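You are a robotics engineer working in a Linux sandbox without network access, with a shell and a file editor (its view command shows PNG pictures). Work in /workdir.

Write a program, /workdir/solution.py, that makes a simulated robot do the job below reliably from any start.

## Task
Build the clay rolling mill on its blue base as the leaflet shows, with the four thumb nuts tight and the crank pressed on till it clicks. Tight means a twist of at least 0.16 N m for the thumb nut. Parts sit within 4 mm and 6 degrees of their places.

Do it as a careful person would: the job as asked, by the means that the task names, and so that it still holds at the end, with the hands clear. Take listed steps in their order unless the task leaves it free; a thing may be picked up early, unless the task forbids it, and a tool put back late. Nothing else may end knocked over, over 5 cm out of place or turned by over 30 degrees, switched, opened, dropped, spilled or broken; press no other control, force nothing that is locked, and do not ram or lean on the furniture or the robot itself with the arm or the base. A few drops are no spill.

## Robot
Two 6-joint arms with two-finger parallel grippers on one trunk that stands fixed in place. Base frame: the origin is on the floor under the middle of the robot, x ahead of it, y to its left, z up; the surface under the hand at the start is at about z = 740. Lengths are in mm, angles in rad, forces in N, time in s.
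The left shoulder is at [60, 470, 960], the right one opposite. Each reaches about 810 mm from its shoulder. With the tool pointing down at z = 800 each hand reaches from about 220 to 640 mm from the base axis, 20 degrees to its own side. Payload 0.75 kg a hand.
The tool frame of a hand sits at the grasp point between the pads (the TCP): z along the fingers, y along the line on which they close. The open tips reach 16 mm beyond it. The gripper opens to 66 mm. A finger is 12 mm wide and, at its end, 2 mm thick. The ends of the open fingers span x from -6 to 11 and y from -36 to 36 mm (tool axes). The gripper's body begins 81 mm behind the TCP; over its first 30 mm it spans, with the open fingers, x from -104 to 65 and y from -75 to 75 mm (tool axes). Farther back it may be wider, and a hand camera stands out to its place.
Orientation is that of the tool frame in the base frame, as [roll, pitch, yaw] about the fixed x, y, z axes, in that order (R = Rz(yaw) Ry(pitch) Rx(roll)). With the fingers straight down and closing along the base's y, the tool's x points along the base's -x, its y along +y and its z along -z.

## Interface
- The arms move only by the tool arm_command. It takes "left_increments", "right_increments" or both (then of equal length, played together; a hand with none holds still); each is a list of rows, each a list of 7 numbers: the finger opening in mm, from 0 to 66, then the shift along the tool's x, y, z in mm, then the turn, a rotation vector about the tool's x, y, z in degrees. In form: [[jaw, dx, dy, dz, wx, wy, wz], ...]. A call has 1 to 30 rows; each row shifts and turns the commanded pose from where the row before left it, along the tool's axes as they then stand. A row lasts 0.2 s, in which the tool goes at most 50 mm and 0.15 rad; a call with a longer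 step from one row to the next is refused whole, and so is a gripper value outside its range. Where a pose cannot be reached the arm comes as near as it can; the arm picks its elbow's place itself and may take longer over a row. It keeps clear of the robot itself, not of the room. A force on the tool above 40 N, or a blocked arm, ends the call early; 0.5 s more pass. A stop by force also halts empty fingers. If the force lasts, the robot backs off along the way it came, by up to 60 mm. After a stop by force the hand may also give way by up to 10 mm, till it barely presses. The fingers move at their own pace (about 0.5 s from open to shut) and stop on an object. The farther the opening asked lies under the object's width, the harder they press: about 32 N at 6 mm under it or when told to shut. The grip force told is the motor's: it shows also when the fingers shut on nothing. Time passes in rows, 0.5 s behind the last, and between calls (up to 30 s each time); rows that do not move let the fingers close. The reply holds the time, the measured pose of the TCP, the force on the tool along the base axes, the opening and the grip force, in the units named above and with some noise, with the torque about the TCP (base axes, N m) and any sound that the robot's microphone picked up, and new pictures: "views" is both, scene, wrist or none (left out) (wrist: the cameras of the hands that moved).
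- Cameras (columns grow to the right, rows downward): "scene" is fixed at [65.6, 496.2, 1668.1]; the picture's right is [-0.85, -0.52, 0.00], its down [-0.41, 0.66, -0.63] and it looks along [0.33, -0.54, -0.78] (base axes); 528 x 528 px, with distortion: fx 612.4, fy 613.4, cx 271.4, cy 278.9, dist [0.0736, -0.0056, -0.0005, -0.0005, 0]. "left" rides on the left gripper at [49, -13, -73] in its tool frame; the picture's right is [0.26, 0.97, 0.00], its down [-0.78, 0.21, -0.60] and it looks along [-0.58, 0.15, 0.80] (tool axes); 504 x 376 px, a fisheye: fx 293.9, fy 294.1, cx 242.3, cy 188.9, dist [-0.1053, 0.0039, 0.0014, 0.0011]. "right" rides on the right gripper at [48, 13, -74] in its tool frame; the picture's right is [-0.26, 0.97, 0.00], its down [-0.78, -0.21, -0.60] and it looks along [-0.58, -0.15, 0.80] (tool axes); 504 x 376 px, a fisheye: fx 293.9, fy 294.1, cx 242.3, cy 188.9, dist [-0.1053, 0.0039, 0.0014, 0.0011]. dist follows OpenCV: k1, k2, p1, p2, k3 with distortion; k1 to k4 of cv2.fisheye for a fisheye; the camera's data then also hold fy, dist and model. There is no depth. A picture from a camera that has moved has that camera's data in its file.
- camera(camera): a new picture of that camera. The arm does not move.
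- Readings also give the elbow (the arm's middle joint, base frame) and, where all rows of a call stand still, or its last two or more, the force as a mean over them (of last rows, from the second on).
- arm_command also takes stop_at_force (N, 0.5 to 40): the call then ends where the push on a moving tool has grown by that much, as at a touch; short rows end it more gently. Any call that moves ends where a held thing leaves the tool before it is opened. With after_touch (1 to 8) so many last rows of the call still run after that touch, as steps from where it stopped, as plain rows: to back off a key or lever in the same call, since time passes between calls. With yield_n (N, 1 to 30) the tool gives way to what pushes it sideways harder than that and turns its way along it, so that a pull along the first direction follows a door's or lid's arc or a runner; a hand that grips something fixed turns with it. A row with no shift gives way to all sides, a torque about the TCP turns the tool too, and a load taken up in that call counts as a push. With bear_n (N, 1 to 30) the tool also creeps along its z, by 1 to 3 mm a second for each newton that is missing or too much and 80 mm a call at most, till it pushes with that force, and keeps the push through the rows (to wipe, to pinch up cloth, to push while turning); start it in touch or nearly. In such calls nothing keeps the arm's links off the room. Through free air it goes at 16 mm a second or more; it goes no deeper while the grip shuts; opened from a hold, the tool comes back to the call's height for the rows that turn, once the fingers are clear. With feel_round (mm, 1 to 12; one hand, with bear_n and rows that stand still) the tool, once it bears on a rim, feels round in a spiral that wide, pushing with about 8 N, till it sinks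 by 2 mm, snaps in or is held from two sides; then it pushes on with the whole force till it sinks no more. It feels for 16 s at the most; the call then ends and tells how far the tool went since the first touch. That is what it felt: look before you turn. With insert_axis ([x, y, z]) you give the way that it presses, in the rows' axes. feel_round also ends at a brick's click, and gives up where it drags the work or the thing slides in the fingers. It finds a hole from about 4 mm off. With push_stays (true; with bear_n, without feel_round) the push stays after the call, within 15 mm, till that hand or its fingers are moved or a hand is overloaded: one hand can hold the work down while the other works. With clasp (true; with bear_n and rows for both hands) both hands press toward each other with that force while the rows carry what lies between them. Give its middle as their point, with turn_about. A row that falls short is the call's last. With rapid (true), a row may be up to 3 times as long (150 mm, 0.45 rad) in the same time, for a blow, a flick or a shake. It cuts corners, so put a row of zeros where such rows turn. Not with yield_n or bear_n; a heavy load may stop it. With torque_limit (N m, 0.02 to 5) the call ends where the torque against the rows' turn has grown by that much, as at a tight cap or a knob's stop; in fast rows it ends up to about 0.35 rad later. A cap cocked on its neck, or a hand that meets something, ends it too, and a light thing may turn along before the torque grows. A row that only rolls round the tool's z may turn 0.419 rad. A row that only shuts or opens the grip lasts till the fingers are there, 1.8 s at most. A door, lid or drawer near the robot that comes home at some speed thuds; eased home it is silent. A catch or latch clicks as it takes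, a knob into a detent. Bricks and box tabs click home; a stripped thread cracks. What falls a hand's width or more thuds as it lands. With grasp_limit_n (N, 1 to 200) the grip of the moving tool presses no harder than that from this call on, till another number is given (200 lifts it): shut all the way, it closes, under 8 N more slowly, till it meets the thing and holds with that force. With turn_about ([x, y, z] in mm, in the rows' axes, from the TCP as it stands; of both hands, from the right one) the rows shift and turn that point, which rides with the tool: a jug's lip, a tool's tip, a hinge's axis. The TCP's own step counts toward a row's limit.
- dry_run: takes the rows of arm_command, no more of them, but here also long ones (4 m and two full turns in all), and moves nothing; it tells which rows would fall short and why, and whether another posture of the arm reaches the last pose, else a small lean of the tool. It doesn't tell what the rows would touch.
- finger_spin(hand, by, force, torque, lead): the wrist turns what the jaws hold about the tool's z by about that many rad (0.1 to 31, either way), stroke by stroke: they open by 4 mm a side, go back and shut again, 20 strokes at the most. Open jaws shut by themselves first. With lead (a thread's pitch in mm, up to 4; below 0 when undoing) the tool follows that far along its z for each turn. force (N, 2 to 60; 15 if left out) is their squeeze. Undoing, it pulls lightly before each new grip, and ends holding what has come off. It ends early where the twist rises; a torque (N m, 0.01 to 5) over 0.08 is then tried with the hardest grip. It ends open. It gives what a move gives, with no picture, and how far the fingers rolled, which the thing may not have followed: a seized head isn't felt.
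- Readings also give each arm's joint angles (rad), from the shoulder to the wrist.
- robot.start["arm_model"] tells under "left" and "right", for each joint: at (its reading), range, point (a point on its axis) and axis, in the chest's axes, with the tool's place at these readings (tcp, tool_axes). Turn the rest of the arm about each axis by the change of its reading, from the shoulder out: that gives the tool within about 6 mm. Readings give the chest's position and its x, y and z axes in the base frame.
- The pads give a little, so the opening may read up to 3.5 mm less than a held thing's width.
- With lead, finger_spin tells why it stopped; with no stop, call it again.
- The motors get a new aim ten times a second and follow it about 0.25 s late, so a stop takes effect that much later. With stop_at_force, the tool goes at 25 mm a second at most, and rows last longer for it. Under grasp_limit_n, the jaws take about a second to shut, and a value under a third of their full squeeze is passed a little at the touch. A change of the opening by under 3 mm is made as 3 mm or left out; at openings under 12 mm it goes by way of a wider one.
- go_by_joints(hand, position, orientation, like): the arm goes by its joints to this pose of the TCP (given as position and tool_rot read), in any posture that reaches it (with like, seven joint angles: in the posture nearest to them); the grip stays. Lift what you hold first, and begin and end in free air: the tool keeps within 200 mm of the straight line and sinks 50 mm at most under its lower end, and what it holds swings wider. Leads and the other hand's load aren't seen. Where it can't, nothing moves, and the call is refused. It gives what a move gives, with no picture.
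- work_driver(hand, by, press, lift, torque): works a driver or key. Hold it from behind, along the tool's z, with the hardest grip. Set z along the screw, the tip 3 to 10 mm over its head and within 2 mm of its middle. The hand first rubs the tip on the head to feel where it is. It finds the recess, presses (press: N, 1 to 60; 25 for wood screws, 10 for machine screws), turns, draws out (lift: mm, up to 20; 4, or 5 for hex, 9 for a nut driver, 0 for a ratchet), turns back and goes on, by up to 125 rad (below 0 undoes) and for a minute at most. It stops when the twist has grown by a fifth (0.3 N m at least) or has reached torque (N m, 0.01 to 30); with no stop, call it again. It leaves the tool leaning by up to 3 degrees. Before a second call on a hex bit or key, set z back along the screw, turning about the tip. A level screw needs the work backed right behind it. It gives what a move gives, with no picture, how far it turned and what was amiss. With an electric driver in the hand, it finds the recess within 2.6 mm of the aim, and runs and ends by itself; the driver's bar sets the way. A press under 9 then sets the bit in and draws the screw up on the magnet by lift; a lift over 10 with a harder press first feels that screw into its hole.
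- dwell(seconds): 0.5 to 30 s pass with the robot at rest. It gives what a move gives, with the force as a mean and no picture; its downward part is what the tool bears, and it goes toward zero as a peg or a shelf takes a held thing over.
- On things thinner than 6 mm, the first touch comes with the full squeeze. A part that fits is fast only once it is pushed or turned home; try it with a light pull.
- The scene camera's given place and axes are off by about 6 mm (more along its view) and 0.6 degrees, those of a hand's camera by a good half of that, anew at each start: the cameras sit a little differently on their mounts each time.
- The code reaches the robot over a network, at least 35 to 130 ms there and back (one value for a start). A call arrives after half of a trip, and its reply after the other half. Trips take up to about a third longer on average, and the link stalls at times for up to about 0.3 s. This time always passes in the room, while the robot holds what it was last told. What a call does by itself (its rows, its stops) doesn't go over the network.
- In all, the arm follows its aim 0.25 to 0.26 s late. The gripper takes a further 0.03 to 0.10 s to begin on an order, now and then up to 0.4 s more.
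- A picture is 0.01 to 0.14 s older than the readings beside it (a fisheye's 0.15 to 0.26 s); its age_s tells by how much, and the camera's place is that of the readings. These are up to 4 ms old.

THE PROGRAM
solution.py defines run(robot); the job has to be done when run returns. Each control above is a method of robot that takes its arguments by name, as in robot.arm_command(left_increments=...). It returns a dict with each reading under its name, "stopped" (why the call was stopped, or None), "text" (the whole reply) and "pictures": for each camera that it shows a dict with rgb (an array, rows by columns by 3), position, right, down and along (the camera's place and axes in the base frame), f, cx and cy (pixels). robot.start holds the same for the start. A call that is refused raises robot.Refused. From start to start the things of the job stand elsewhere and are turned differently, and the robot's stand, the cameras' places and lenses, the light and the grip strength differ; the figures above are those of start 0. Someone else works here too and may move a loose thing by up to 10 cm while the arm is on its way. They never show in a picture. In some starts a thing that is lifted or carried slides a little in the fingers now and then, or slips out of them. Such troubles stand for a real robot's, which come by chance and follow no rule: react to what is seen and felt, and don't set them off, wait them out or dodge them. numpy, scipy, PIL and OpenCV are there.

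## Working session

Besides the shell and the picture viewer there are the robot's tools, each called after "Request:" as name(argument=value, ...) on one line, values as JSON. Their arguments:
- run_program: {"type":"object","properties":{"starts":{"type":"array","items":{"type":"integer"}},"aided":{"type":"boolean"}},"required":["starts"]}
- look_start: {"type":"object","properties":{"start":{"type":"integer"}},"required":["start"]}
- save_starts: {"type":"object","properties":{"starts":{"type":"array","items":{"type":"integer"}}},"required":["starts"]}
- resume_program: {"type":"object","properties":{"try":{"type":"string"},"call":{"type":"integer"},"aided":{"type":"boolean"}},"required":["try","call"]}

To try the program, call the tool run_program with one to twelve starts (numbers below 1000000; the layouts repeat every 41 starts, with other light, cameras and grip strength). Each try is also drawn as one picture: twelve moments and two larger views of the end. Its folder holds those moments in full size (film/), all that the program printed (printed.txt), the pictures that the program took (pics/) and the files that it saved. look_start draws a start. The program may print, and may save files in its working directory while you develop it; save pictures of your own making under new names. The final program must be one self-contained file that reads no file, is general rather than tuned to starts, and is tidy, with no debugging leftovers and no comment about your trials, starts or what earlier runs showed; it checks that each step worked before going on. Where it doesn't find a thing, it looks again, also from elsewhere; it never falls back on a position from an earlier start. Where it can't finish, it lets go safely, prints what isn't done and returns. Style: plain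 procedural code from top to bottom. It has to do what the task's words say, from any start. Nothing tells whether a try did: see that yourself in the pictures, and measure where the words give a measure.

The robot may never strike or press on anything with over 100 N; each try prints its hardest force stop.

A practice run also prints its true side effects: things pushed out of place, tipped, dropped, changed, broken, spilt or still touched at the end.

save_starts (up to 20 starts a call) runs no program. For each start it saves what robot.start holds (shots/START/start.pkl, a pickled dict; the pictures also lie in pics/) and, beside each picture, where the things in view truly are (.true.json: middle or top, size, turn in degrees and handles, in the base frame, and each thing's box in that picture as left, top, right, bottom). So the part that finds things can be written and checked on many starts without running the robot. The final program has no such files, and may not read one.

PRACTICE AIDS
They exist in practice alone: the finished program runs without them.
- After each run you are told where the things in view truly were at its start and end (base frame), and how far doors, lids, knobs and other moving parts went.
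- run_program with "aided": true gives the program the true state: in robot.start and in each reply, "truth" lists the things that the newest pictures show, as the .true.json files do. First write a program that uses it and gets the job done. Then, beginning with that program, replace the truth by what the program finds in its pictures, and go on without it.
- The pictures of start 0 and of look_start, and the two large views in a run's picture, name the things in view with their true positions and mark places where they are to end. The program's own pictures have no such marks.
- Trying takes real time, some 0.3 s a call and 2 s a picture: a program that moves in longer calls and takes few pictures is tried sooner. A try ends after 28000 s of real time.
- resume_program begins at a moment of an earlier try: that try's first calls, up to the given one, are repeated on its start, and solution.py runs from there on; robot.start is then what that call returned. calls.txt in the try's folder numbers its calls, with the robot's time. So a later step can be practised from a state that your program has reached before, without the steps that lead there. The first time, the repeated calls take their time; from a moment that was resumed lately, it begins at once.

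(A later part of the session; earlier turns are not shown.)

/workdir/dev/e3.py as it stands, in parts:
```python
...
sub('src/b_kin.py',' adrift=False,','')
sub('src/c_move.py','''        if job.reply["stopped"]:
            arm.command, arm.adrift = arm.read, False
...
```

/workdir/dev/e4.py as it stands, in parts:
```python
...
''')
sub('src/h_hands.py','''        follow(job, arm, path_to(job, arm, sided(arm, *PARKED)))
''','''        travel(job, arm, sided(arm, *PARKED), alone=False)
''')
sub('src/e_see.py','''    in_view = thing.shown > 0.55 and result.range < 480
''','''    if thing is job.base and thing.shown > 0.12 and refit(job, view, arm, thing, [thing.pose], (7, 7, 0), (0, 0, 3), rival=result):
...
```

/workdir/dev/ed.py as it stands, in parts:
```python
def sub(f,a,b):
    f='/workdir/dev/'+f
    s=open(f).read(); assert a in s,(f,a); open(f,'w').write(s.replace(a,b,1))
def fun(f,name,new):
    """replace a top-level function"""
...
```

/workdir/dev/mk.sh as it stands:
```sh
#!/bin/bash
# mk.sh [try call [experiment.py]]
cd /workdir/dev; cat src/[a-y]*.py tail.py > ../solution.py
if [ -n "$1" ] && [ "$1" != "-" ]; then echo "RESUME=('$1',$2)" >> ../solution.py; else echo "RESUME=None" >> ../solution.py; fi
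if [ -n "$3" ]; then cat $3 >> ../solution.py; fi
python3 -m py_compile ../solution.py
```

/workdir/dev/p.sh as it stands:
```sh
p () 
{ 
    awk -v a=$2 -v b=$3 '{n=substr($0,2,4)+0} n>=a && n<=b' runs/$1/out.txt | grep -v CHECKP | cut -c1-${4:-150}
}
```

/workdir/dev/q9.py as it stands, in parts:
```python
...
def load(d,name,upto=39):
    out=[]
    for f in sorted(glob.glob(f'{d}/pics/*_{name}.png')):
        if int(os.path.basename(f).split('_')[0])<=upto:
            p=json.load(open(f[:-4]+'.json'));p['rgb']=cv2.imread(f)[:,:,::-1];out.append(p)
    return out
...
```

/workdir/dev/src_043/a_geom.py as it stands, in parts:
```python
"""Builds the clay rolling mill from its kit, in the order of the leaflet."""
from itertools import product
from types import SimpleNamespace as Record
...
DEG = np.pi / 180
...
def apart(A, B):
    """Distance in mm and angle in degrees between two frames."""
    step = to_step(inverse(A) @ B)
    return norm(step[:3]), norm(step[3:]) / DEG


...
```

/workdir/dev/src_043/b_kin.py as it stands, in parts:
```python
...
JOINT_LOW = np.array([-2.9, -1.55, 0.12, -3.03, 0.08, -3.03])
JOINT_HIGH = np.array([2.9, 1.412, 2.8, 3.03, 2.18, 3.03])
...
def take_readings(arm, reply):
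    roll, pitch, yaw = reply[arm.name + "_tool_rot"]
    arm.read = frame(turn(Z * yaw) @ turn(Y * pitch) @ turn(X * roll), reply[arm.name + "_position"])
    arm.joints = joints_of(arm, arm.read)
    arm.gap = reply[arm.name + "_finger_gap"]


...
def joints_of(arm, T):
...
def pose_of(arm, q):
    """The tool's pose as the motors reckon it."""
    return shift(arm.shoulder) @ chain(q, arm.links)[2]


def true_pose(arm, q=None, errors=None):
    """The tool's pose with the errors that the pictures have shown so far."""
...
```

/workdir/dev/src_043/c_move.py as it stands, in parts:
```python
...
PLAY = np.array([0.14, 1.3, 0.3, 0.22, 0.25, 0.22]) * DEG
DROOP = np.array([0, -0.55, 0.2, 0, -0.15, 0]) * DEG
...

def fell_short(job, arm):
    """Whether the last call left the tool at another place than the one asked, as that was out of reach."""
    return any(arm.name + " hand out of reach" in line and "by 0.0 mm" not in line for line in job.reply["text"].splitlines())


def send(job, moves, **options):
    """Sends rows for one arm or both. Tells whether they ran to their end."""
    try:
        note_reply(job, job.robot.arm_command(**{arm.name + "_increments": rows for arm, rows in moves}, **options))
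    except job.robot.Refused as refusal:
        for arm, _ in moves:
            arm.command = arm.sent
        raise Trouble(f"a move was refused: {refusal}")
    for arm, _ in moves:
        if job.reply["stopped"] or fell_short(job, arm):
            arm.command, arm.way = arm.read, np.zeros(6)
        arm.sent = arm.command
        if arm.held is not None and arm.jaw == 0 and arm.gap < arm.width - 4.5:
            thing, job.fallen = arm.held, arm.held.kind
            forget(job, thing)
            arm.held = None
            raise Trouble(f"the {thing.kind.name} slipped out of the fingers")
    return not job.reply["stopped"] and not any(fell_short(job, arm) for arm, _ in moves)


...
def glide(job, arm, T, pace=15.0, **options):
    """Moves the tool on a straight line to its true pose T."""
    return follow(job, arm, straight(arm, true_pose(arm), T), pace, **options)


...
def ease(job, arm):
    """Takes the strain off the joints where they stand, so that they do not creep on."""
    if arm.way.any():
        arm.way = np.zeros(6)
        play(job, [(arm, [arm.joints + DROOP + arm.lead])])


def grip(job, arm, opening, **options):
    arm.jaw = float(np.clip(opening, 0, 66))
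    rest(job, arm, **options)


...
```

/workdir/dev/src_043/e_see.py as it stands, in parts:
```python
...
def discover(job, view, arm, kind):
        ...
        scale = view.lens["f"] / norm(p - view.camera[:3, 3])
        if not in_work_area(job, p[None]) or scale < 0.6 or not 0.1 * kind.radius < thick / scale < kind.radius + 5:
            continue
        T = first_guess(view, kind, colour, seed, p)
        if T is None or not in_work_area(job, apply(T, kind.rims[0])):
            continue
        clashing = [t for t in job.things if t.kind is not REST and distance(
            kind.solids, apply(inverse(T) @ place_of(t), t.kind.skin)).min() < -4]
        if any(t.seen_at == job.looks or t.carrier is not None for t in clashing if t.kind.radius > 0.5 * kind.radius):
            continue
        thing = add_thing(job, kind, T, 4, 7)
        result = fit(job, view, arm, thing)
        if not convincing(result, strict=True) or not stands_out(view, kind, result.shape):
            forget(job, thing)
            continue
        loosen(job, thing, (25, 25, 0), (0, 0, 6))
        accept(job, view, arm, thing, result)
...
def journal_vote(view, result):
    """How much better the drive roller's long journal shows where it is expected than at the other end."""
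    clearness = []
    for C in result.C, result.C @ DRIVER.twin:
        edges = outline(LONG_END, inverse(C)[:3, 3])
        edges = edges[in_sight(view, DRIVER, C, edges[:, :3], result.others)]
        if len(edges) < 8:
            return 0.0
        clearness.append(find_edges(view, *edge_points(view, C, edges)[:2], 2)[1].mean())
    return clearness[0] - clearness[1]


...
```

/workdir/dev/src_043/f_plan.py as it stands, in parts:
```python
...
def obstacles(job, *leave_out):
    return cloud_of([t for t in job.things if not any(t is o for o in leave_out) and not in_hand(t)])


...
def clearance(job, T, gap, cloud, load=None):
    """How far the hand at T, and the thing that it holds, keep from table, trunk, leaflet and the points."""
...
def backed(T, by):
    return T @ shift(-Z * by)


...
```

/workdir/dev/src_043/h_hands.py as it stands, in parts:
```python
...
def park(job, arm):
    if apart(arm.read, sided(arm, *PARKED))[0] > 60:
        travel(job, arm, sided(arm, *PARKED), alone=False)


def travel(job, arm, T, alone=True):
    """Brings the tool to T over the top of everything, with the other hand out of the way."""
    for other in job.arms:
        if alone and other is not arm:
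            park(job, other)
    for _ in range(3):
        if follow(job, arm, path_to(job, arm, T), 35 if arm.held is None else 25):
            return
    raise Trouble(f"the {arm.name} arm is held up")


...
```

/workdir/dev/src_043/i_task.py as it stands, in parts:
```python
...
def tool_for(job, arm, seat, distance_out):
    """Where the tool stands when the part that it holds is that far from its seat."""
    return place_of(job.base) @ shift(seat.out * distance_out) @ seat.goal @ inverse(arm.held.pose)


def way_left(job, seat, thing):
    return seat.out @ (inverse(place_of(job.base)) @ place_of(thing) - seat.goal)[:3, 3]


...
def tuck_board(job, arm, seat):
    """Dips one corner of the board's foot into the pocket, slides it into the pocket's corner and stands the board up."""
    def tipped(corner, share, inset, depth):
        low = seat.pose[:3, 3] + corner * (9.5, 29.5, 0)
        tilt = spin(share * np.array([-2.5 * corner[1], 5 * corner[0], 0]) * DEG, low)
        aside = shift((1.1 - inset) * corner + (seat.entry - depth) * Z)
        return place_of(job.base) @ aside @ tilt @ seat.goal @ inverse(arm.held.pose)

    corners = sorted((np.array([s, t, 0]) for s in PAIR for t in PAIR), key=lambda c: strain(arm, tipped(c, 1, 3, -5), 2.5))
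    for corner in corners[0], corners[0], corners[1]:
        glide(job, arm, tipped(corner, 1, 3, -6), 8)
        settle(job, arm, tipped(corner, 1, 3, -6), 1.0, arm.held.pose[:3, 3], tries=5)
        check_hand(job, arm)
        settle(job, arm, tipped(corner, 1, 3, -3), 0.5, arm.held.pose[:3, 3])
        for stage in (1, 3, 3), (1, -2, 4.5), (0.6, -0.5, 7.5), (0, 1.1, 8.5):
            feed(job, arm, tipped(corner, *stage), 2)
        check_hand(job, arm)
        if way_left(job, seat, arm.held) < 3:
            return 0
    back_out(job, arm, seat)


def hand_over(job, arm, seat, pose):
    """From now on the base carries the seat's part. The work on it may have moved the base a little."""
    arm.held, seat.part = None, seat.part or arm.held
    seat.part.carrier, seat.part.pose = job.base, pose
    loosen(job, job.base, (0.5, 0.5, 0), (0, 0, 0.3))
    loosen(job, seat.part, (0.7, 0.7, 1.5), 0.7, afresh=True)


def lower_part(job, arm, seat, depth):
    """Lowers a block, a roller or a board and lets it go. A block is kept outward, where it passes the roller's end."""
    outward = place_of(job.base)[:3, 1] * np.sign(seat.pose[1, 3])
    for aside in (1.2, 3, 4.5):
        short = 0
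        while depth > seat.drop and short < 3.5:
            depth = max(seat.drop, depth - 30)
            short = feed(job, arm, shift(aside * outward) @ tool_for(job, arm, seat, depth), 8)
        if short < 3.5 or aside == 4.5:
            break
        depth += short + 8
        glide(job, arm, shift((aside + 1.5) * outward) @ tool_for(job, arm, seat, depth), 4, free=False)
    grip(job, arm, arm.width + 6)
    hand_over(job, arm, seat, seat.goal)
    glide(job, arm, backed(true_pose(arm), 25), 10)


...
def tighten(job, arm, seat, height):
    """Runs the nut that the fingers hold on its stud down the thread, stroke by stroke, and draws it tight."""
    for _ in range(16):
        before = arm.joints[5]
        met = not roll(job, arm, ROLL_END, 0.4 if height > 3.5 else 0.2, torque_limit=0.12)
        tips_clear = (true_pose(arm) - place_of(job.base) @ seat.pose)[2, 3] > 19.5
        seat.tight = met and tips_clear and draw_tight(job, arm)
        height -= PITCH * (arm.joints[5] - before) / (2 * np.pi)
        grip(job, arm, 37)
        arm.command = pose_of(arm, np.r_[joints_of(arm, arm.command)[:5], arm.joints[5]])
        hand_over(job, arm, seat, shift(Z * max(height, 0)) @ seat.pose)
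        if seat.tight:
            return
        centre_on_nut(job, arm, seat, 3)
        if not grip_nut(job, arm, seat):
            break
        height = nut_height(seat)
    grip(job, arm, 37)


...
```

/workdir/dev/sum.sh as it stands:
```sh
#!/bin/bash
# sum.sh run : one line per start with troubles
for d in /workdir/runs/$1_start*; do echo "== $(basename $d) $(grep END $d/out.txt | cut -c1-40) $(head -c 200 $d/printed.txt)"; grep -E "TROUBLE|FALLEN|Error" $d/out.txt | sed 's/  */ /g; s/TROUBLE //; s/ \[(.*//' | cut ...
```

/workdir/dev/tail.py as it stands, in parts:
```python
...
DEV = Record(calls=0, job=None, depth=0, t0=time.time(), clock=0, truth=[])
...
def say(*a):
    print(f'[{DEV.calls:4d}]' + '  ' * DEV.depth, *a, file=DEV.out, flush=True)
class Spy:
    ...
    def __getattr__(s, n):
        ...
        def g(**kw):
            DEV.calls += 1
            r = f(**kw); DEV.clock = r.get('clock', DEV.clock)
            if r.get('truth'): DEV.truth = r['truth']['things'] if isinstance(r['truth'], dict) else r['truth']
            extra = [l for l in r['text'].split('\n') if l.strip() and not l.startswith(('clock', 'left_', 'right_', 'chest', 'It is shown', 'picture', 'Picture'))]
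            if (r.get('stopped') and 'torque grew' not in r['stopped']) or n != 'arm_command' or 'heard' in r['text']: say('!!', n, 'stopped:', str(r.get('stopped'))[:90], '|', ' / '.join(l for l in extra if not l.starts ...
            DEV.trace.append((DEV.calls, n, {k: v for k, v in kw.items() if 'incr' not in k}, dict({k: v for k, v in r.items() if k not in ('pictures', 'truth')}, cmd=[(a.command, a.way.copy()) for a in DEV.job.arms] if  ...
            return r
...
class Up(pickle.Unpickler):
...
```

```bash
cd /workdir; export OMP_NUM_THREADS=1; dev/mk.sh; cat > dev/q8.py <<'E'
import pickle,sys,numpy as np,glob
sys.path.insert(0,'/workdir');from solution import *
np.set_printoptions(suppress=True,linewidth=200,precision=1)
DEV.robot=None
for run in sys.argv[1:]:
    tr=pickle.load(open(f'/workdir/runs/{run}/trace.pkl','rb'))
    job=Up(open(sorted(glob.glob(f'/workdir/runs/{run}/ck_*.pkl'))[0],'rb')).load()
    for k,h in enumerate(('left','right')):
        arm=job.arms[k];L=[];stops=0
        for c,n,kw,r in tr:
            if h+'_increments' in r['rows'] and r['cmd']:
                stops+=bool(r['stopped'])
                if r['rows'][h+'_increments']>9 and not r['stopped'] and r[h+'_position'][2]>880:
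                    take_readings(arm,r);way=r['cmd'][k][1]
                    L.append(np.r_[c,stops,((joints_of(arm,r['cmd'][k][0])-arm.joints-DROOP-PLAY*way)/DEG)])
        L=np.array(L)
        for part in np.array_split(L,3): print(run,h[0],int(part[0,0]),int(part[-1,0]),'stops',int(part[-1,1]),np.median(part[:,2:],0))
E
python3 dev/q8.py 043_start15 043_start18 043_start23 044_start32
```

```text
043_start15 l 90 238 stops 0 [-0.4  1.1 -0.   0.6  0.3 -0.6]
043_start15 l 335 498 stops 0 [ 0.1 -0.4  0.4  0.1 -0.4 -0.3]
043_start15 l 527 662 stops 2 [-0.  -0.8  0.8 -0.  -0.3 -0.8]
043_start15 r 63 202 stops 0 [ 0.4  1.6 -0.1 -0.2  0.3  0.4]
043_start15 r 321 467 stops 0 [ 0.3  0.9 -0.1 -0.1  0.2  0.6]
043_start15 r 486 912 stops 2 [-0.1  1.  -0.  -0.3  0.2 -0.1]
043_start18 l 72 235 stops 1 [-0.   1.4 -0.3  0.1  0.1  0. ]
043_start18 l 335 468 stops 1 [-0.4  0.8 -0.3  0.2  0.1 -0.3]
043_start18 l 545 735 stops 3 [-0.4 -0.  -0.1  0.4  0.2 -0.3]
043_start18 r 126 389 stops 0 [-0.2  1.1 -0.5 -0.5  0.4 -0.2]
043_start18 r 412 529 stops 1 [-0.2  1.  -0.6 -0.1  0.5 -0.1]
043_start18 r 750 1063 stops 3 [-0.   0.1 -0.1  0.2 -0.  -0.3]
043_start23 l 129 334 stops 0 [-0.2  1.3 -0.4  0.3  0.5 -0.4]
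043_start23 l 358 506 stops 1 [ 0.   1.1 -0.5  0.3  0.2 -0.1]
043_start23 l 523 655 stops 3 [-0.1  0.5 -0.6  0.2  0.7 -0.4]
043_start23 r 130 319 stops 0 [ 0.4  1.5 -0.6 -0.7  0.9  0.6]
043_start23 r 370 493 stops 0 [ 0.2  0.8 -0.6 -0.3  0.6  0.2]
043_start23 r 740 1053 stops 4 [-0.   0.5 -0.3 -0.   0.1 -0.3]
044_start32 l 228 527 stops 0 [-1.7  1.  -1.5  1.2  2.5 -2.3]
044_start32 l 609 688 stops 0 [-0.4  0.5 -1.5 -0.   1.3 -0.3]
044_start32 l 819 1113 stops 1 [-0.6  1.8 -0.7  0.9  1.  -0.9]
044_start32 r 197 646 stops 1 [ 0.   0.2 -0.5  0.2  0.3 -0.3]
044_start32 r 673 981 stops 4 [-0.1  0.6 -0.5  0.5  0.2 -0.3]
044_start32 r 1076 1325 stops 6 [-0.   1.1 -1.3 -0.8  0.5 -0.9]
```

```bash
cd /workdir; export OMP_NUM_THREADS=1; . dev/p.sh; p 043_start32 247 345 150 | grep -v "settle"; python3 - <<'E'
import pickle
tr=pickle.load(open('/workdir/runs/043_start32/trace.pkl','rb'))
print(list(tr[5][3].keys()), tr[5][3]['left_tool_rot'], tr[5][3]['left_joint angles'])
E
```

```text
[ 247]     look r gap51.1 thu113:1.0/0.9/s0.6 thu119:1.0/0.9/s0.6 thu144:1.0/1.0/s1.1 fee116:1.0/1.0/s2.7 HELD  [13.1 -1.6 65.9]
[ 247]     fit_part right seat:feed board[45.  0.  8.]
[ 249]       look r gap51.1 bas103:0.8/1.0/s2.1 fee116:1.0/0.9/s1.3 HELD  [13.2 -1.7 66. ]
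[ 256]       look r gap51.1 bas103:0.9/1.0/s1.0 fee116:1.0/1.0/s1.4 HELD  [13.3 -1.8 66. ]
[ 265]       feed [401.1 -33.2 822.4] miss [2.7 2.9 0.6] [-1.6  1.2 -0.5] F [-12.8 -15.2   2.6]
[ 266]       feed [396.1 -28.2 820.9] miss [-1.3  6.9  0.8] [-1.6  1.8 -0. ] F [ -8.  -13.3  -0.1]
[ 269]       feed [400.  -30.9 817.2] miss [-0.2 -0.4 -1.3] [-1.8  1.9 -0.1] F [-11.1 -17.    5.8]
[ 272]       feed [405.2 -34.3 815.1] miss [ 1.1 -0.5 -3. ] [-2.1  1.4 -0.1] F [-12.6 -12.1   8.6]
[ 273]       look r gap51.1 bas103:0.9/1.0/s1.0 HELD UNSEEN [13.3 -1.8 66. ]
[ 273]       refit feed board [ 0.8 10.6  2.  12.  -0.7  0.4] 0.99
[ 280]       look r gap51.1 bas103:0.9/0.9/s2.0 fee116:0.9/1.0/s1.1 HELD  [23.9 -0.9 61.6]
[ 289]       feed [401.2 -36.6 821.3] miss [3.3 2.5 0.5] [-1.5  1.4 -1.1] F [ -9.1 -11.3   3.2]
[ 290]       feed [396.1 -31.6 819.8] miss [-1.5  5.4  0.1] [-1.3  1.8 -0.8] F [ -8.7 -14.1   1.4]
[ 293]       feed [400.  -34.3 816.1] miss [-0.4  0.1 -1.2] [-1.7  1.1 -0.1] F [ -9.5 -15.9   5.1]
[ 296]       feed [405.1 -37.7 813.8] miss [ 0.2 -1.5 -2.9] [-2.1  0.7 -0.2] F [-12.3 -10.4  12.2]
[ 297]       look r gap51.0 bas103:0.9/0.9/s1.1 HELD UNSEEN [23.9 -0.9 61.6]
[ 297]       refit feed board [ 0.1 10.6  1.7 12.3 -0.2  0.1] 0.79
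[ 304]       look r gap51.0 bas103:0.7/1.0/s2.0 idl77:0.9/1.0/s4.8 fee116:0.9/0.7/s2.2 bea71:0.9/1.0/s1.6 HELD  [33.4 -0.5 55.4]
[ 315]         !! arm_command stopped: stopped in row 1 (right hand): the force on the tool passed its limit at 40 N (the reading | stops so far: 3, t
[ 315]       feed [401.2 -42.3 819.2] miss [ 0.9  0.7 -8.5] [-2.8  0.4 -1.2] F [1.4 0.5 2.6]
[ 318]       feed [396.2 -47.3 817.7] miss [-4.1  0.1 -5.4] [-0.  -0.9  0.8] F [  5.8 -13.9  23.1]
[ 319]         !! arm_command stopped: stopped in row 7 (right hand): the force on the tool passed its limit at 40 N (the reading | stops so far: 4, t
[ 321]       feed [400.  -44.6 814.2] miss [ 1.8  0.7 -6.6] [ 0.2  0.1 -1.1] F [-15.2 -17.4  17. ]
[ 324]       feed [405.  -41.3 812.2] miss [ 2.3 -6.3 -8.1] [-0.5 -0.4  0. ] F [-8.3  0.5 16.6]
[ 325]       look r gap51.0 bas103:0.8/1.0/s0.8 fee116:1.0/0.8/s1.0 bea71:0.9/1.0/s1.4 HELD  [33.6 -0.6 55.3]
[ 326]       TROUBLE the feed board does not go in
[ 326] set_down right [ 575.1 -269.3  740.1]
[ 328]   look r gap51.0 thu144:0.9/0.9/s1.1 fee116:1.0/0.7/s2.5 HELD  [33.5 -0.4 55.3]
[ 332]   feed [ 568.8 -269.6  804.4] miss [-1.4  0.6 -0.5] [0.3 0.6 0.1] F [2.5 1.4 7.7]
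[ 333]   grip r 62 gap 62.0 force 0.1
[ 335]   look r gap62.0 fee116:1.0/0.9/s0.7 thu144:1.0/0.9/s1.3
[ 335] fill_seat seat:feed board[45.  0.  8.]
[ 335]   return_to_seat seat:feed board[45.  0.  8.]
[ 338]     look r gap66.0 bas103:0.6/1.0/s1.3 idl77:1.0/0.9/s3.3 bea71:1.0/0.9/s1.6 bea105:1.0/1.0/s0.6
[ 340]     look r gap66.0 bas103:0.9/0.9/s1.3
[ 342]     look r gap66.0 bas103:0.8/1.0/s1.5
[ 342]     TROUBLE the feed board does not sit in its place
[ 342] fill_seat seat:feed board[45.  0.  8.]
[ 342]   take feed board#116@[ 577. -270.  740.] way(right c2.0 lean10 at[ 0.   0.  65.5] jaw66)
[ 344]     look r gap66.0 fee116:1.0/0.8/s1.2 thu113:1.0/0.9/s1.2 thu119:1.0/0.9/s1.0
['stopped', 'text', 'clock', 'left_position', 'left_tool_rot', 'left_contact_force', 'left_torque', 'left_finger_gap', 'left_finger_force', 'left_joint angles', 'left_elbow', 'right_position', 'right_tool_rot', 'right_contact_force', 'right_torque', 'right_finger_gap', 'right_finger_force', 'right_joint angles', 'right_elbow', "left joints allow a turn about the tool's z of", 'chest position', 'chest axes', 'cmd', 'rows'] [-3.133, -0.178, 3.135] [0.606, 0.368, 0.0, 1.408, 0.106, 1.51, 0.583]
```

```bash
cd /workdir/dev; cat > e1.py <<'E'
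from ed import *
sub('src/a_geom.py', 'from itertools import product', 'from contextlib import suppress\nfrom itertools import product')
fun('src/c_move.py', 'fell_short', '''def realign(job, arm):
    """Sets the arm's aim anew where it stands. Rows are relative, so that any that fell short would tell on all later ones."""
    T = pose_of(arm, np.clip(arm.joints + DROOP, JOINT_LOW, JOINT_HIGH))
    with suppress(job.robot.Refused):
        job.robot.go_by_joints(hand=arm.name, position=T[:3, 3].tolist(), like=list(job.reply[arm.name + "_joint angles"]),
                               orientation=Rotation.from_matrix(T[:3, :3]).as_euler("xyz").tolist())
        arm.command, arm.sent, arm.way = T, T, np.zeros(6)
''')
sub('src/c_move.py', '''    for arm, _ in moves:
        if job.reply["stopped"] or fell_short(job, arm):
            arm.command, arm.way = arm.read, np.zeros(6)
        arm.sent = arm.command
''', '''    fell_short = "out of reach" in job.reply["text"]
    for arm, _ in moves:
        if job.reply["stopped"]:
            arm.command, arm.way = arm.read, np.zeros(6)
        if fell_short or job.reply["stopped"] and "torque_limit" not in options:
            realign(job, arm)
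        arm.sent = arm.command
''')
sub('src/c_move.py', '''    return not job.reply["stopped"] and not any(fell_short(job, arm) for arm, _ in moves)''', '''    return not job.reply["stopped"] and not fell_short''')
sub('src/h_hands.py', '''            park(job, other)
    for _ in range(3):''', '''            park(job, other)
    realign(job, arm)
    for _ in range(3):''')
sub('src/e_see.py', '''        if any(t.seen_at == job.looks or t.carrier is not None for t in clashing if t.kind.radius > 0.5 * kind.radius):''',
 '''        if any(t.seen_at == job.looks or t.carrier is not None or t is job.base
               for t in clashing if t.kind.radius > 0.5 * kind.radius):''')
sub('src/i_task.py', '''    for corner in corners[0], corners[0], corners[1]:''', '''    at_first = arm.held.pose
    for corner in corners[0], corners[0], corners[1]:''')
sub('src/i_task.py', '''            return 0
    back_out''', '''            return 0
        if apart(at_first, arm.held.pose)[1] > 8:
            break
    back_out''')
sub('src/i_task.py', '''    grip(job, arm, arm.width + 6)
    hand_over(job, arm, seat, seat.goal)
    glide(job, arm, backed(true_pose(arm), 25), 10)
''', '''    centred = tool_for(job, arm, seat, way_left(job, seat, arm.held))
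    ease(job, arm)
    grip(job, arm, arm.width + (12 if clearance(job, true_pose(arm), arm.width + 12, obstacles(job)) > 1.5 else 6))
    hand_over(job, arm, seat, seat.goal)
    glide(job, arm, backed(centred, 25), 10)
''')
E
python3 e1.py; sed -i "s/or n != 'arm_command' or 'heard' in r\['text'\]/or 'out of reach' in r['text'] or 'heard' in r['text']/" tail.py; python3 - <<'E'
s=open('/workdir/dev/tail.py').read()
s=s.replace("""            r = f(**kw); DEV.clock""","""            try: r = f(**kw)
            except s.Refused as e:
                say('!! REFUSED', n, str(e)[:200]); raise
            DEV.clock""")
open('/workdir/dev/tail.py','w').write(s)
E
./mk.sh; grep -n "DEV.calls += 1" -A6 tail.py | cut -c1-160
```

```text
16:            DEV.calls += 1
17-            try: r = f(**kw)
18-            except s.Refused as e:
19-                say('!! REFUSED', n, str(e)[:200]); raise
20-            DEV.clock = r.get('clock', DEV.clock)
21-            if r.get('truth'): DEV.truth = r['truth']['things'] if isinstance(r['truth'], dict) else r['truth']
22-            extra = [l for l in r['text'].split('\n') if l.strip() and not l.startswith(('clock', 'left_', 'right_', 'chest', 'It is shown', 'picture', 'Pict
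```

```bash
cd /workdir/dev; cat > e1.py <<'E'
from ed import *
sub('src/i_task.py', '''        arm.command = pose_of(arm, np.r_[joints_of(arm, arm.command)[:5], arm.joints[5]])
''', '''        realign(job, arm)
''')
E
python3 e1.py; ./mk.sh
```

```text
(no output)
```

Request:
run_program(starts=[32,33,34,35,36,37], aided=true)

```text
start 32: the program ran to its end; ended at 1079 s after 740 calls; force stops 0; side effects: none; picture: runs/046_start32/film.png
truly, at the start (base frame, mm): bearing block middle [372.0, 311.0, 755.0], turned -65.0 degrees; bearing block middle [590.0, -173.0, 755.0], turned 154.0 degrees; spacer block middle [310.0, 80.0, 758.0], turned 83.0 degrees; spacer block middle [362.0, -296.0, 758.0], turned -103.0 degrees; cap block middle [351.0, 184.0, 755.0], turned -88.0 degrees; cap block middle [317.0, -182.0, 755.0], turned -98.0 degrees; idle roller middle [485.0, 153.0, 762.0], turned -180.0 degrees; drive roller middle [555.0, 142.0, 762.0], turned 179.0 degrees; feed board middle [521.0, -483.0, 775.0], turned 79.0 degrees; feed board middle [572.0, -271.0, 775.0], turned -178.0 degrees; thumb nut middle [489.0, -336.0, 749.0], turned 110.0 degrees; thumb nut middle [607.0, -64.0, 749.0], turned -70.0 degrees; thumb nut middle [424.0, 89.0, 749.0], turned 5.0 degrees; thumb nut middle [588.0, -375.0, 749.0], turned -54.0 degrees; hand crank middle [388.0, -492.0, 751.0], turned 17.0 degrees; rolling mill base middle [470.0, -100.0, 803.0], turned -90.0 degrees
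truly, at the end (base frame, mm): bearing block middle [381.0, 7.0, 771.0], turned -98.0 degrees; bearing block middle [364.0, -124.0, 771.0], turned 82.0 degrees; spacer block middle [381.0, 8.0, 804.0], turned 82.0 degrees; spacer block middle [363.0, -124.0, 804.0], turned -98.0 degrees; cap block middle [382.0, 6.0, 838.0], turned -98.0 degrees; cap block middle [363.0, -124.0, 838.0], turned -98.0 degrees; idle roller middle [372.0, -60.0, 785.0], turned -8.0 degrees; drive roller middle [371.0, -69.0, 822.0], turned 172.0 degrees; feed board middle [328.0, -52.0, 782.0], turned 82.0 degrees; feed board middle [417.0, -64.0, 782.0], turned -98.0 degrees; thumb nut middle [489.0, -336.0, 749.0], turned 110.0 degrees; thumb nut middle [408.0, 4.0, 867.0], turned 82.0 degrees; thumb nut middle [424.0, 89.0, 749.0], turned 5.0 degrees; thumb nut middle [588.0, -375.0, 749.0], turned -54.0 degrees; hand crank middle [388.0, -492.0, 751.0], turned 17.0 degrees; painted chiminea middle [450.0, 431.0, 753.0], turned -90.0 degrees
Stopped, as no hand reaches the place of the thumb nut. Not fitted: thumb nut, thumb nut, thumb nut, thumb nut, crank

start 33: the program ran to its end; ended at 1675 s after 1148 calls; force stops 2, the hardest at 40 N; side effects: none; picture: runs/046_start33/film.png
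truly, at the start (base frame, mm): bearing block middle [385.0, -43.0, 755.0], turned -35.0 degrees; bearing block middle [369.0, -385.0, 755.0], turned -135.0 degrees; spacer block middle [426.0, 125.0, 758.0], turned -71.0 degrees; spacer block middle [547.0, -247.0, 758.0], turned 156.0 degrees; cap block middle [393.0, 337.0, 755.0], turned 5.0 degrees; cap block middle [459.0, -211.0, 755.0], turned -71.0 degrees; idle roller middle [585.0, 152.0, 762.0], turned 179.0 degrees; drive roller middle [655.0, 140.0, 762.0], turned 177.0 degrees; feed board middle [637.0, -237.0, 775.0], turned -77.0 degrees; feed board middle [641.0, -387.0, 775.0], turned -27.0 degrees; thumb nut middle [651.0, -85.0, 749.0], turned -100.0 degrees; thumb nut middle [350.0, 33.0, 749.0], turned -164.0 degrees; thumb nut middle [377.0, -197.0, 749.0], turned 111.0 degrees; thumb nut middle [373.0, -247.0, 749.0], turned 11.0 degrees; hand crank middle [463.0, -344.0, 751.0], turned 7.0 degrees; rolling mill base middle [520.0, -50.0, 803.0], turned -90.0 degrees
truly, at the end (base frame, mm): bearing block middle [396.0, 39.0, 771.0], turned 85.0 degrees; bearing block middle [383.0, -94.0, 771.0], turned -95.0 degrees; spacer block middle [397.0, 39.0, 804.0], turned -95.0 degrees; spacer block middle [383.0, -94.0, 804.0], turned 85.0 degrees; cap block middle [397.0, 38.0, 838.0], turned 85.0 degrees; cap block middle [383.0, -93.0, 838.0], turned -96.0 degrees; idle roller middle [389.0, -29.0, 785.0], turned 174.0 degrees; drive roller middle [389.0, -37.0, 822.0], turned 175.0 degrees; feed board middle [345.0, -24.0, 782.0], turned 85.0 degrees; feed board middle [435.0, -31.0, 782.0], turned 84.0 degrees; thumb nut middle [369.0, 41.0, 862.0], turned -153.0 degrees; thumb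 nut middle [423.0, 36.0, 862.0], turned -146.0 degrees; thumb nut middle [411.0, -96.0, 862.0], turned 100.0 degrees; thumb nut middle [357.0, -91.0, 862.0], turned 9.0 degrees; hand crank middle [397.0, -137.0, 837.0], turned -5.0 degrees; painted chiminea middle [500.0, 481.0, 753.0], turned -90.0 degrees

start 34: the program ran to its end; ended at 1527 s after 1072 calls; force stops 0; side effects: none; picture: runs/046_start34/film.png
truly, at the start (base frame, mm): bearing block middle [450.0, 341.0, 755.0], turned 69.0 degrees; bearing block middle [447.0, -282.0, 755.0], turned -103.0 degrees; spacer block middle [306.0, 93.0, 758.0], turned 20.0 degrees; spacer block middle [551.0, -317.0, 758.0], turned 29.0 degrees; cap block middle [323.0, 274.0, 755.0], turned 164.0 degrees; cap block middle [310.0, -235.0, 755.0], turned 128.0 degrees; idle roller middle [523.0, 185.0, 762.0], turned 174.0 degrees; drive roller middle [591.0, 166.0, 762.0], turned 172.0 degrees; feed board middle [542.0, -212.0, 775.0], turned 177.0 degrees; feed board middle [532.0, -451.0, 775.0], turned 89.0 degrees; thumb nut middle [351.0, 13.0, 749.0], turned 49.0 degrees; thumb nut middle [408.0, -220.0, 749.0], turned -92.0 degrees; thumb nut middle [340.0, -49.0, 749.0], turned -160.0 degrees; thumb nut middle [294.0, -140.0, 749.0], turned -114.0 degrees; hand crank middle [330.0, -346.0, 751.0], turned -17.0 degrees; rolling mill base middle [470.0, -50.0, 803.0], turned -90.0 degrees
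truly, at the end (base frame, mm): bearing block middle [337.0, 45.0, 771.0], turned 89.0 degrees; bearing block middle [335.0, -88.0, 771.0], turned -91.0 degrees; spacer block middle [337.0, 45.0, 804.0], turned 89.0 degrees; spacer block middle [335.0, -88.0, 804.0], turned 89.0 degrees; cap block middle [337.0, 45.0, 838.0], turned -91.0 degrees; cap block middle [335.0, -88.0, 838.0], turned 89.0 degrees; idle roller middle [336.0, -22.0, 785.0], turned 179.0 degrees; drive roller middle [336.0, -30.0, 823.0], turned 179.0 degrees; feed board middle [381.0, -22.0, 782.0], turned -91.0 degrees; feed board middle [292.0, -21.0, 782.0], turned 89.0 degrees; thumb nut middle [310.0, 45.0, 862.0], turned 19.0 degrees; thumb nut middle [309.0, -87.0, 862.0], turned -80.0 degrees; thumb nut middle [364.0, 44.0, 862.0], turned 64.0 degrees; thumb nut middle [363.0, -88.0, 862.0], turned -125.0 degrees; hand crank middle [332.0, -129.0, 800.0], turned 179.0 degrees; painted chiminea middle [450.0, 480.0, 753.0], turned -90.0 degrees

start 35: the program ran to its end; ended at 1472 s after 1031 calls; force stops 0; side effects: none; picture: runs/046_start35/film.png
truly, at the start (base frame, mm): bearing block middle [565.0, 79.0, 755.0], turned 33.0 degrees; bearing block middle [370.0, -136.0, 755.0], turned -11.0 degrees; spacer block middle [322.0, 347.0, 758.0], turned -168.0 degrees; spacer block middle [278.0, 31.0, 758.0], turned 18.0 degrees; cap block middle [440.0, 480.0, 755.0], turned -39.0 degrees; cap block middle [530.0, -39.0, 755.0], turned -95.0 degrees; idle roller middle [435.0, 335.0, 762.0], turned 176.0 degrees; drive roller middle [504.0, 319.0, 762.0], turned 175.0 degrees; feed board middle [564.0, -158.0, 775.0], turned 168.0 degrees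; feed board middle [491.0, -288.0, 775.0], turned 35.0 degrees; thumb nut middle [354.0, 446.0, 749.0], turned -50.0 degrees; thumb nut middle [352.0, 257.0, 749.0], turned -25.0 degrees; thumb nut middle [268.0, -131.0, 749.0], turned -179.0 degrees; thumb nut middle [334.0, -31.0, 749.0], turned -115.0 degrees; hand crank middle [276.0, -259.0, 751.0], turned -33.0 degrees; rolling mill base middle [420.0, 100.0, 803.0], turned -90.0 degrees
truly, at the end (base frame, mm): bearing block middle [328.0, 90.0, 771.0], turned 92.0 degrees; bearing block middle [334.0, -41.0, 771.0], turned 92.0 degrees; spacer block middle [328.0, 90.0, 804.0], turned -88.0 degrees; spacer block middle [333.0, -42.0, 804.0], turned -88.0 degrees; cap block middle [328.0, 91.0, 838.0], turned 92.0 degrees; cap block middle [334.0, -42.0, 838.0], turned -88.0 degrees; idle roller middle [331.0, 24.0, 785.0], turned -178.0 degrees; drive roller middle [331.0, 15.0, 822.0], turned -178.0 degrees; feed board middle [375.0, 26.0, 782.0], turned -87.0 degrees; feed board middle [286.0, 22.0, 782.0], turned 93.0 degrees; thumb nut middle [355.0, 92.0, 862.0], turned -117.0 degrees; thumb nut middle [301.0, 89.0, 862.0], turned -59.0 degrees; thumb nut middle [360.0, -40.0, 862.0], turned 155.0 degrees; thumb nut middle [307.0, -43.0, 862.0], turned -155.0 degrees; hand crank middle [330.0, -84.0, 800.0], turned -178.0 degrees; square window wall middle [295.0, -502.0, 778.0], turned 0.0 degrees

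start 36: the program ran to its end; ended at 1467 s after 985 calls; force stops 0; side effects: none; picture: runs/046_start36/film.png
truly, at the start (base frame, mm): bearing block middle [614.0, 57.0, 755.0], turned -20.0 degrees; bearing block middle [457.0, -405.0, 755.0], turned -122.0 degrees; spacer block middle [381.0, 258.0, 758.0], turned -165.0 degrees; spacer block middle [372.0, -119.0, 758.0], turned -130.0 degrees; cap block middle [545.0, 417.0, 755.0], turned -122.0 degrees; cap block middle [338.0, -206.0, 755.0], turned 158.0 degrees; idle roller middle [461.0, 265.0, 762.0], turned -179.0 degrees; drive roller middle [531.0, 255.0, 762.0], turned 179.0 degrees; feed board middle [551.0, -131.0, 775.0], turned 27.0 degrees; feed board middle [518.0, -244.0, 775.0], turned 176.0 degrees; thumb nut middle [401.0, 363.0, 749.0], turned 109.0 degrees; thumb nut middle [596.0, 237.0, 749.0], turned -87.0 degrees; thumb nut middle [306.0, 114.0, 749.0], turned -56.0 degrees; thumb nut middle [295.0, -104.0, 749.0], turned -158.0 degrees; hand crank middle [367.0, -328.0, 751.0], turned -9.0 degrees; rolling mill base middle [470.0, 50.0, 803.0], turned -90.0 degrees
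truly, at the end (base frame, mm): bearing block middle [336.0, 90.0, 771.0], turned 91.0 degrees; bearing block middle [338.0, -43.0, 771.0], turned -89.0 degrees; spacer block middle [336.0, 90.0, 804.0], turned -89.0 degrees; spacer block middle [337.0, -43.0, 804.0], turned -89.0 degrees; cap block middle [337.0, 90.0, 838.0], turned -90.0 degrees; cap block middle [338.0, -44.0, 838.0], turned 91.0 degrees; idle roller middle [337.0, 23.0, 785.0], turned -180.0 degrees; drive roller middle [337.0, 15.0, 822.0], turned -179.0 degrees; feed board middle [382.0, 24.0, 782.0], turned 91.0 degrees; feed board middle [292.0, 23.0, 782.0], turned -89.0 degrees; thumb nut middle [363.0, 90.0, 862.0], turned 77.0 degrees; thumb nut middle [309.0, 89.0, 862.0], turned -141.0 degrees; thumb nut middle [311.0, -43.0, 862.0], turned -160.0 degrees; thumb nut middle [365.0, -42.0, 862.0], turned -149.0 degrees; hand crank middle [331.0, -84.0, 801.0], turned -179.0 degrees; square window wall middle [345.0, -552.0, 778.0], turned 0.0 degrees

start 37: the program ran to its end; ended at 2082 s after 1486 calls; force stops 0; side effects: none; picture: runs/046_start37/film.png
truly, at the start (base frame, mm): bearing block middle [372.0, 232.0, 755.0], turned -27.0 degrees; bearing block middle [329.0, -205.0, 755.0], turned -84.0 degrees; spacer block middle [533.0, 417.0, 758.0], turned -105.0 degrees; spacer block middle [505.0, -308.0, 758.0], turned 172.0 degrees; cap block middle [341.0, 385.0, 755.0], turned 60.0 degrees; cap block middle [333.0, -130.0, 755.0], turned -17.0 degrees; idle roller middle [441.0, 251.0, 762.0], turned -174.0 degrees; drive roller middle [512.0, 247.0, 762.0], turned -175.0 degrees; feed board middle [438.0, -143.0, 775.0], turned 88.0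 degrees; feed board middle [616.0, -147.0, 775.0], turned 69.0 degrees; thumb nut middle [354.0, 108.0, 749.0], turned -147.0 degrees; thumb nut middle [298.0, 160.0, 749.0], turned 153.0 degrees; thumb nut middle [368.0, -258.0, 749.0], turned -140.0 degrees; thumb nut middle [534.0, -168.0, 749.0], turned -18.0 degrees; hand crank middle [428.0, -340.0, 751.0], turned 3.0 degrees; rolling mill base middle [470.0, 50.0, 803.0], turned -90.0 degrees
truly, at the end (base frame, mm): bearing block middle [337.0, 110.0, 771.0], turned 69.0 degrees; bearing block middle [291.0, -15.0, 771.0], turned -110.0 degrees; spacer block middle [338.0, 110.0, 804.0], turned -111.0 degrees; spacer block middle [290.0, -15.0, 804.0], turned 70.0 degrees; cap block middle [338.0, 110.0, 838.0], turned 69.0 degrees; cap block middle [291.0, -15.0, 838.0], turned -111.0 degrees; idle roller middle [314.0, 47.0, 785.0], turned 159.0 degrees; drive roller middle [312.0, 40.0, 822.0], turned 159.0 degrees; feed board middle [356.0, 31.0, 782.0], turned 69.0 degrees; feed board middle [272.0, 63.0, 782.0], turned 69.0 degrees; thumb nut middle [363.0, 100.0, 862.0], turned 176.0 degrees; thumb nut middle [265.0, -5.0, 862.0], turned -153.0 degrees; thumb nut middle [316.0, -24.0, 862.0], turned -32.0 degrees; hand crank middle [292.0, -59.0, 837.0], turned -21.0 degrees; square window wall middle [345.0, -552.0, 778.0], turned 0.0 degrees; door wall middle [345.0, -594.0, 778.0], turned 0.0 degrees
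```

```bash
cd /workdir; dev/sum.sh 046; grep -c "REFUSED" runs/046*/out.txt; grep -h "!!" runs/046*/out.txt | grep -v heard | cut -c1-220 | head -20
```

```text
== 046_start32 [ 740] END clock 1079 real 608 Stopped, as no hand reaches the place of the thumb nut. Not fitted: thumb nut, thumb nut, thumb nut, thumb nut, crank
[ 381] the spacer is not where it was;[ 393] FALLEN spacer [ 398. -238. 759.] spacer#162@[ 398. -238. 740.]up[-0. -0. 1.]v0.0;[ 492] the spacer does not go in;[ 510] the spacer does not sit in its place;[ 656] FALLEN thumb nut [ 594. -374. 749.] thumb nut#186@[ 594. -374. 740.]up[ 0. -0. 1.]v0.0;[ 665] FALLEN thumb nut [ 493. -335. 749.] thumb nut#207@[ 494. -336. 740.]up[0. 0. 1.]v0.0;[ 676] FALLEN thumb nut [427. 92. 749.] thumb nut#228@[427. 92. 740.]up[-0. -0. 1.]v0.0;[ 722] the base is not where it was;
== 046_start33 [1148] END clock 1675 real 913 
[ 42] the thumb nut is not where it was;[ 54] FALLEN thumb nut [416. 22. 749.] thumb nut#212@[416. 23. 740.]up[0. 0. 1.]v0.0;
== 046_start34 [1072] END clock 1526 real 886 
[ 405] FALLEN drive roller [598. 188. 763.] drive roller#152@[598. 178. 762.]up[0. 0. 1.]v0.0;[ 509] the thumb nut is not where it was;[ 518] FALLEN thumb nut [489. 85. 749.] thumb nut#174@[489. 86. 740.]up[ 0. -0. 1.]v0.0;
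== 046_start35 [1031] END clock 1472 real 837 

== 046_start36 [ 985] END clock 1466 real 825 

== 046_start37 [1486] END clock 2082 real 1193 
[ 906] the base is not where it was;[1115] the crank does not go in;[1218] the crank does not go in;[1323] the crank does not go in;[1430] the crank does not go in;
runs/046_start32/out.txt:0
runs/046_start33/out.txt:0
runs/046_start34/out.txt:0
runs/046_start35/out.txt:0
runs/046_start36/out.txt:0
runs/046_start37/out.txt:0
[ 597]         !! arm_command stopped: stopped in row 5 (left hand): the force on the tool passed its limit at 40 N (the readings | stops so far: 1, the hardest at 40 N
[ 599]           !! arm_command stopped: stopped in row 1 (left hand): the force on the tool passed its limit at 40 N (the readings | stops so far: 2, the hardest at 40 N
```

```bash
cd /workdir; . dev/p.sh; p 046_start32 676 740 170 | grep -v "roll True"
```

```text
[ 676]     look l gap66.0 bas106:0.6/0.8/s1.3 thu71:0.9/0.9/s0.6 thu165:1.0/0.9/s1.6 fee113:1.0/0.9/s2.9 spa66:0.9/0.9/s3.0 cap67:1.0/1.0/s2.8 bea69:1.0/0.9/s3.3
[ 676]     FALLEN thumb nut [427.  92. 749.] thumb nut#228@[427.  92. 740.]up[-0. -0.  1.]v0.0 [(11.1, 9, 0), (10.8, 9, 1), (9.6, -9, 1), (9.6, -9, 1)]
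[ 676]   take thumb nut#71@[362. 141. 740.] way(left c1.4 lean0 at[ 0.   0.  20.5] jaw39)
[ 679]     look l gap39.0 bas106:0.9/1.0/s0.8 thu71:0.8/0.9/s1.8 thu228:1.0/1.0/s1.2
[ 681]     look l gap39.0 bas106:0.9/1.0/s1.0 thu71:0.9/1.0/s1.7 thu228:1.0/1.0/s1.2
[ 681]     settle [0.1 0.2 2.7] [-0.3 -0.2 -0.2] F [ 1.5 -2.5  5.5]
[ 686]     settle [0.  0.1 0.9] [-0.4 -0.3  0.3] F [-12.1  11.9   3.7]
[ 687]     grip l 0 gap 24.3 force 33.1
[ 689]     look l gap24.3 bas106:1.0/0.9/s1.2 thu228:1.0/1.0/s0.9 thu71:1.0/1.0/s1.1 HELD  [-0.3  0.1 18.5]
[ 689]     fit_part left seat:thumb nut[ 27.   66.2 113. ]
[ 692]       look l gap24.3 bas106:0.7/0.9/s1.2 dri65:0.8/1.0/s1.6 fee113:0.8/1.0/s0.9 fee120:0.8/1.0/s1.8 cap67:1.0/1.0/s1.2 cap68:1.0/1.0/s1.2 thu71:1.0/0.9/s0.8 HELD  
[ 695]       settle [-0.   0.7  1.1] [ 0.1  0.3 -0.1] F [ 8.3 -8.8 -5.2]
[ 696]       look l gap24.3 dri65:0.8/1.0/s1.7 fee113:0.8/1.0/s1.1 fee120:0.9/1.0/s1.2 cap67:1.0/1.0/s1.0 cap68:1.0/1.0/s0.8 thu71:1.0/0.9/s0.6 HELD  [-0.2 -0.  18.4]
[ 704]       settle [-1.   0.6 -1.4] [ 0.5  0.3 -0.1] F [ 14.5 -17.9  -3.1]
[ 705]       feed [385.5  34.8 880.7] miss [ 0.3 -0.1 -0. ] [0.3 0.4 0. ] F [-12.3  16.6   3. ]
[ 705]       tighten left seat:thumb nut[ 27.   66.2 113. ] 7.0
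[ 707]         grip l 37 gap 37.3 force 0.2
[ 708]         settle [ 0.8 -0.6  2. ] [ 0.2  1.1 -0. ] F [-7.  10.1  1.5]
[ 710]         look l gap37.2 thu228:0.9/0.9/s0.8 dri65:0.9/1.0/s1.3 fee113:1.0/1.0/s3.1 fee120:0.8/1.0/s1.3 spa66:0.5/1.0/s3.1 cap67:0.9/0.9/s3.6 bea69:0.5/0.9/s0.8 thu7
[ 715]         settle [ 0.8 -0.9  2. ] [ 0.2 -0.2  0.3] F [-12.9  15.8  -1.9]
[ 717]         grip l 0 gap 23.3 force 33.2
[ 719]         grip l 37 gap 37.2 force 0.0
[ 720]         settle [ 0.2 -0.6  3.8] [ 0.3  0.1 -0. ] F [ 5.3 -7.2 -0.7]
[ 722]         look l gap37.2 thu228:1.0/1.0/s0.5
[ 722]         TROUBLE the base is not where it was
[ 722] fill_seat seat:thumb nut[ 27.   66.2 113. ]
[ 722]   return_to_seat seat:thumb nut[ 27.   66.2 113. ]
[ 727]     look r gap66.0 
[ 730]     look r gap66.0 
[ 733]     look r gap66.0 
[ 738]       refit base [ 16.7 -23.5  -0.4   0.1  -0.1  -7.2] 0.92
[ 738]     look l gap66.0 bas106:0.4/0.9/s2.5
[ 738]     TROUBLE no hand reaches the place of the thumb nut
[ 738] fill_seat seat:thumb nut[ 27.   66.2 113. ]
[ 738]   return_to_seat seat:thumb nut[ 27.   66.2 113. ]
[ 738]     TROUBLE no hand reaches the place of the thumb nut
[ 738] fill_seat seat:thumb nut[ 27.   66.2 113. ]
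[ 738]   return_to_seat seat:thumb nut[ 27.   66.2 113. ]
[ 738]     TROUBLE no hand reaches the place of the thumb nut
[ 738] fill_seat seat:thumb nut[ 27.   66.2 113. ]
[ 738]   return_to_seat seat:thumb nut[ 27.   66.2 113. ]
[ 738]     TROUBLE no hand reaches the place of the thumb nut
[ 738] fill_seat seat:thumb nut[ 27.   66.2 113. ]
[ 738]   return_to_seat seat:thumb nut[ 27.   66.2 113. ]
[ 738]     TROUBLE no hand reaches the place of the thumb nut
[ 738] fill_seat seat:thumb nut[ 27.   66.2 113. ]
[ 738]   return_to_seat seat:thumb nut[ 27.   66.2 113. ]
[ 738]     TROUBLE no hand reaches the place of the thumb nut
[ 738] fill_seat seat:thumb nut[ 27.   66.2 113. ]
[ 738]   return_to_seat seat:thumb nut[ 27.   66.2 113. ]
[ 738]     TROUBLE no hand reaches the place of the thumb nut
[ 738] fill_seat seat:thumb nut[ 27.   66.2 113. ]
[ 738]   return_to_seat seat:thumb nut[ 27.   66.2 113. ]
[ 738]     TROUBLE no hand reaches the place of the thumb nut
[ 738] fill_seat seat:thumb nut[ 27.   66.2 113. ]
[ 738]   return_to_seat seat:thumb nut[ 27.   66.2 113. ]
[ 738]     TROUBLE no hand reaches the place of the thumb nut
[ 738] fill_seat seat:thumb nut[ 27.   66.2 113. ]
[ 738]   return_to_seat seat:thumb nut[ 27.   66.2 113. ]
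[ 738]     TROUBLE no hand reaches the place of the thumb nut
[ 738] fill_seat seat:thumb nut[ 27.   66.2 113. ]
[ 738]   return_to_seat seat:thumb nut[ 27.   66.2 113. ]
[ 738]     TROUBLE no hand reaches the place of the thumb nut
[ 738] fill_seat seat:thumb nut[ 27.   66.2 113. ]
[ 738]   return_to_seat seat:thumb nut[ 27.   66.2 113. ]
[ 738]     TROUBLE no hand reaches the place of the thumb nut
[ 738] fill_seat seat:thumb nut[ 27.   66.2 113. ]
[ 738]   return_to_seat seat:thumb nut[ 27.   66.2 113. ]
[ 738]     TROUBLE no hand reaches the place of the thumb nut
[ 738] clear_hands
[ 740] END clock 1079 real 608
```

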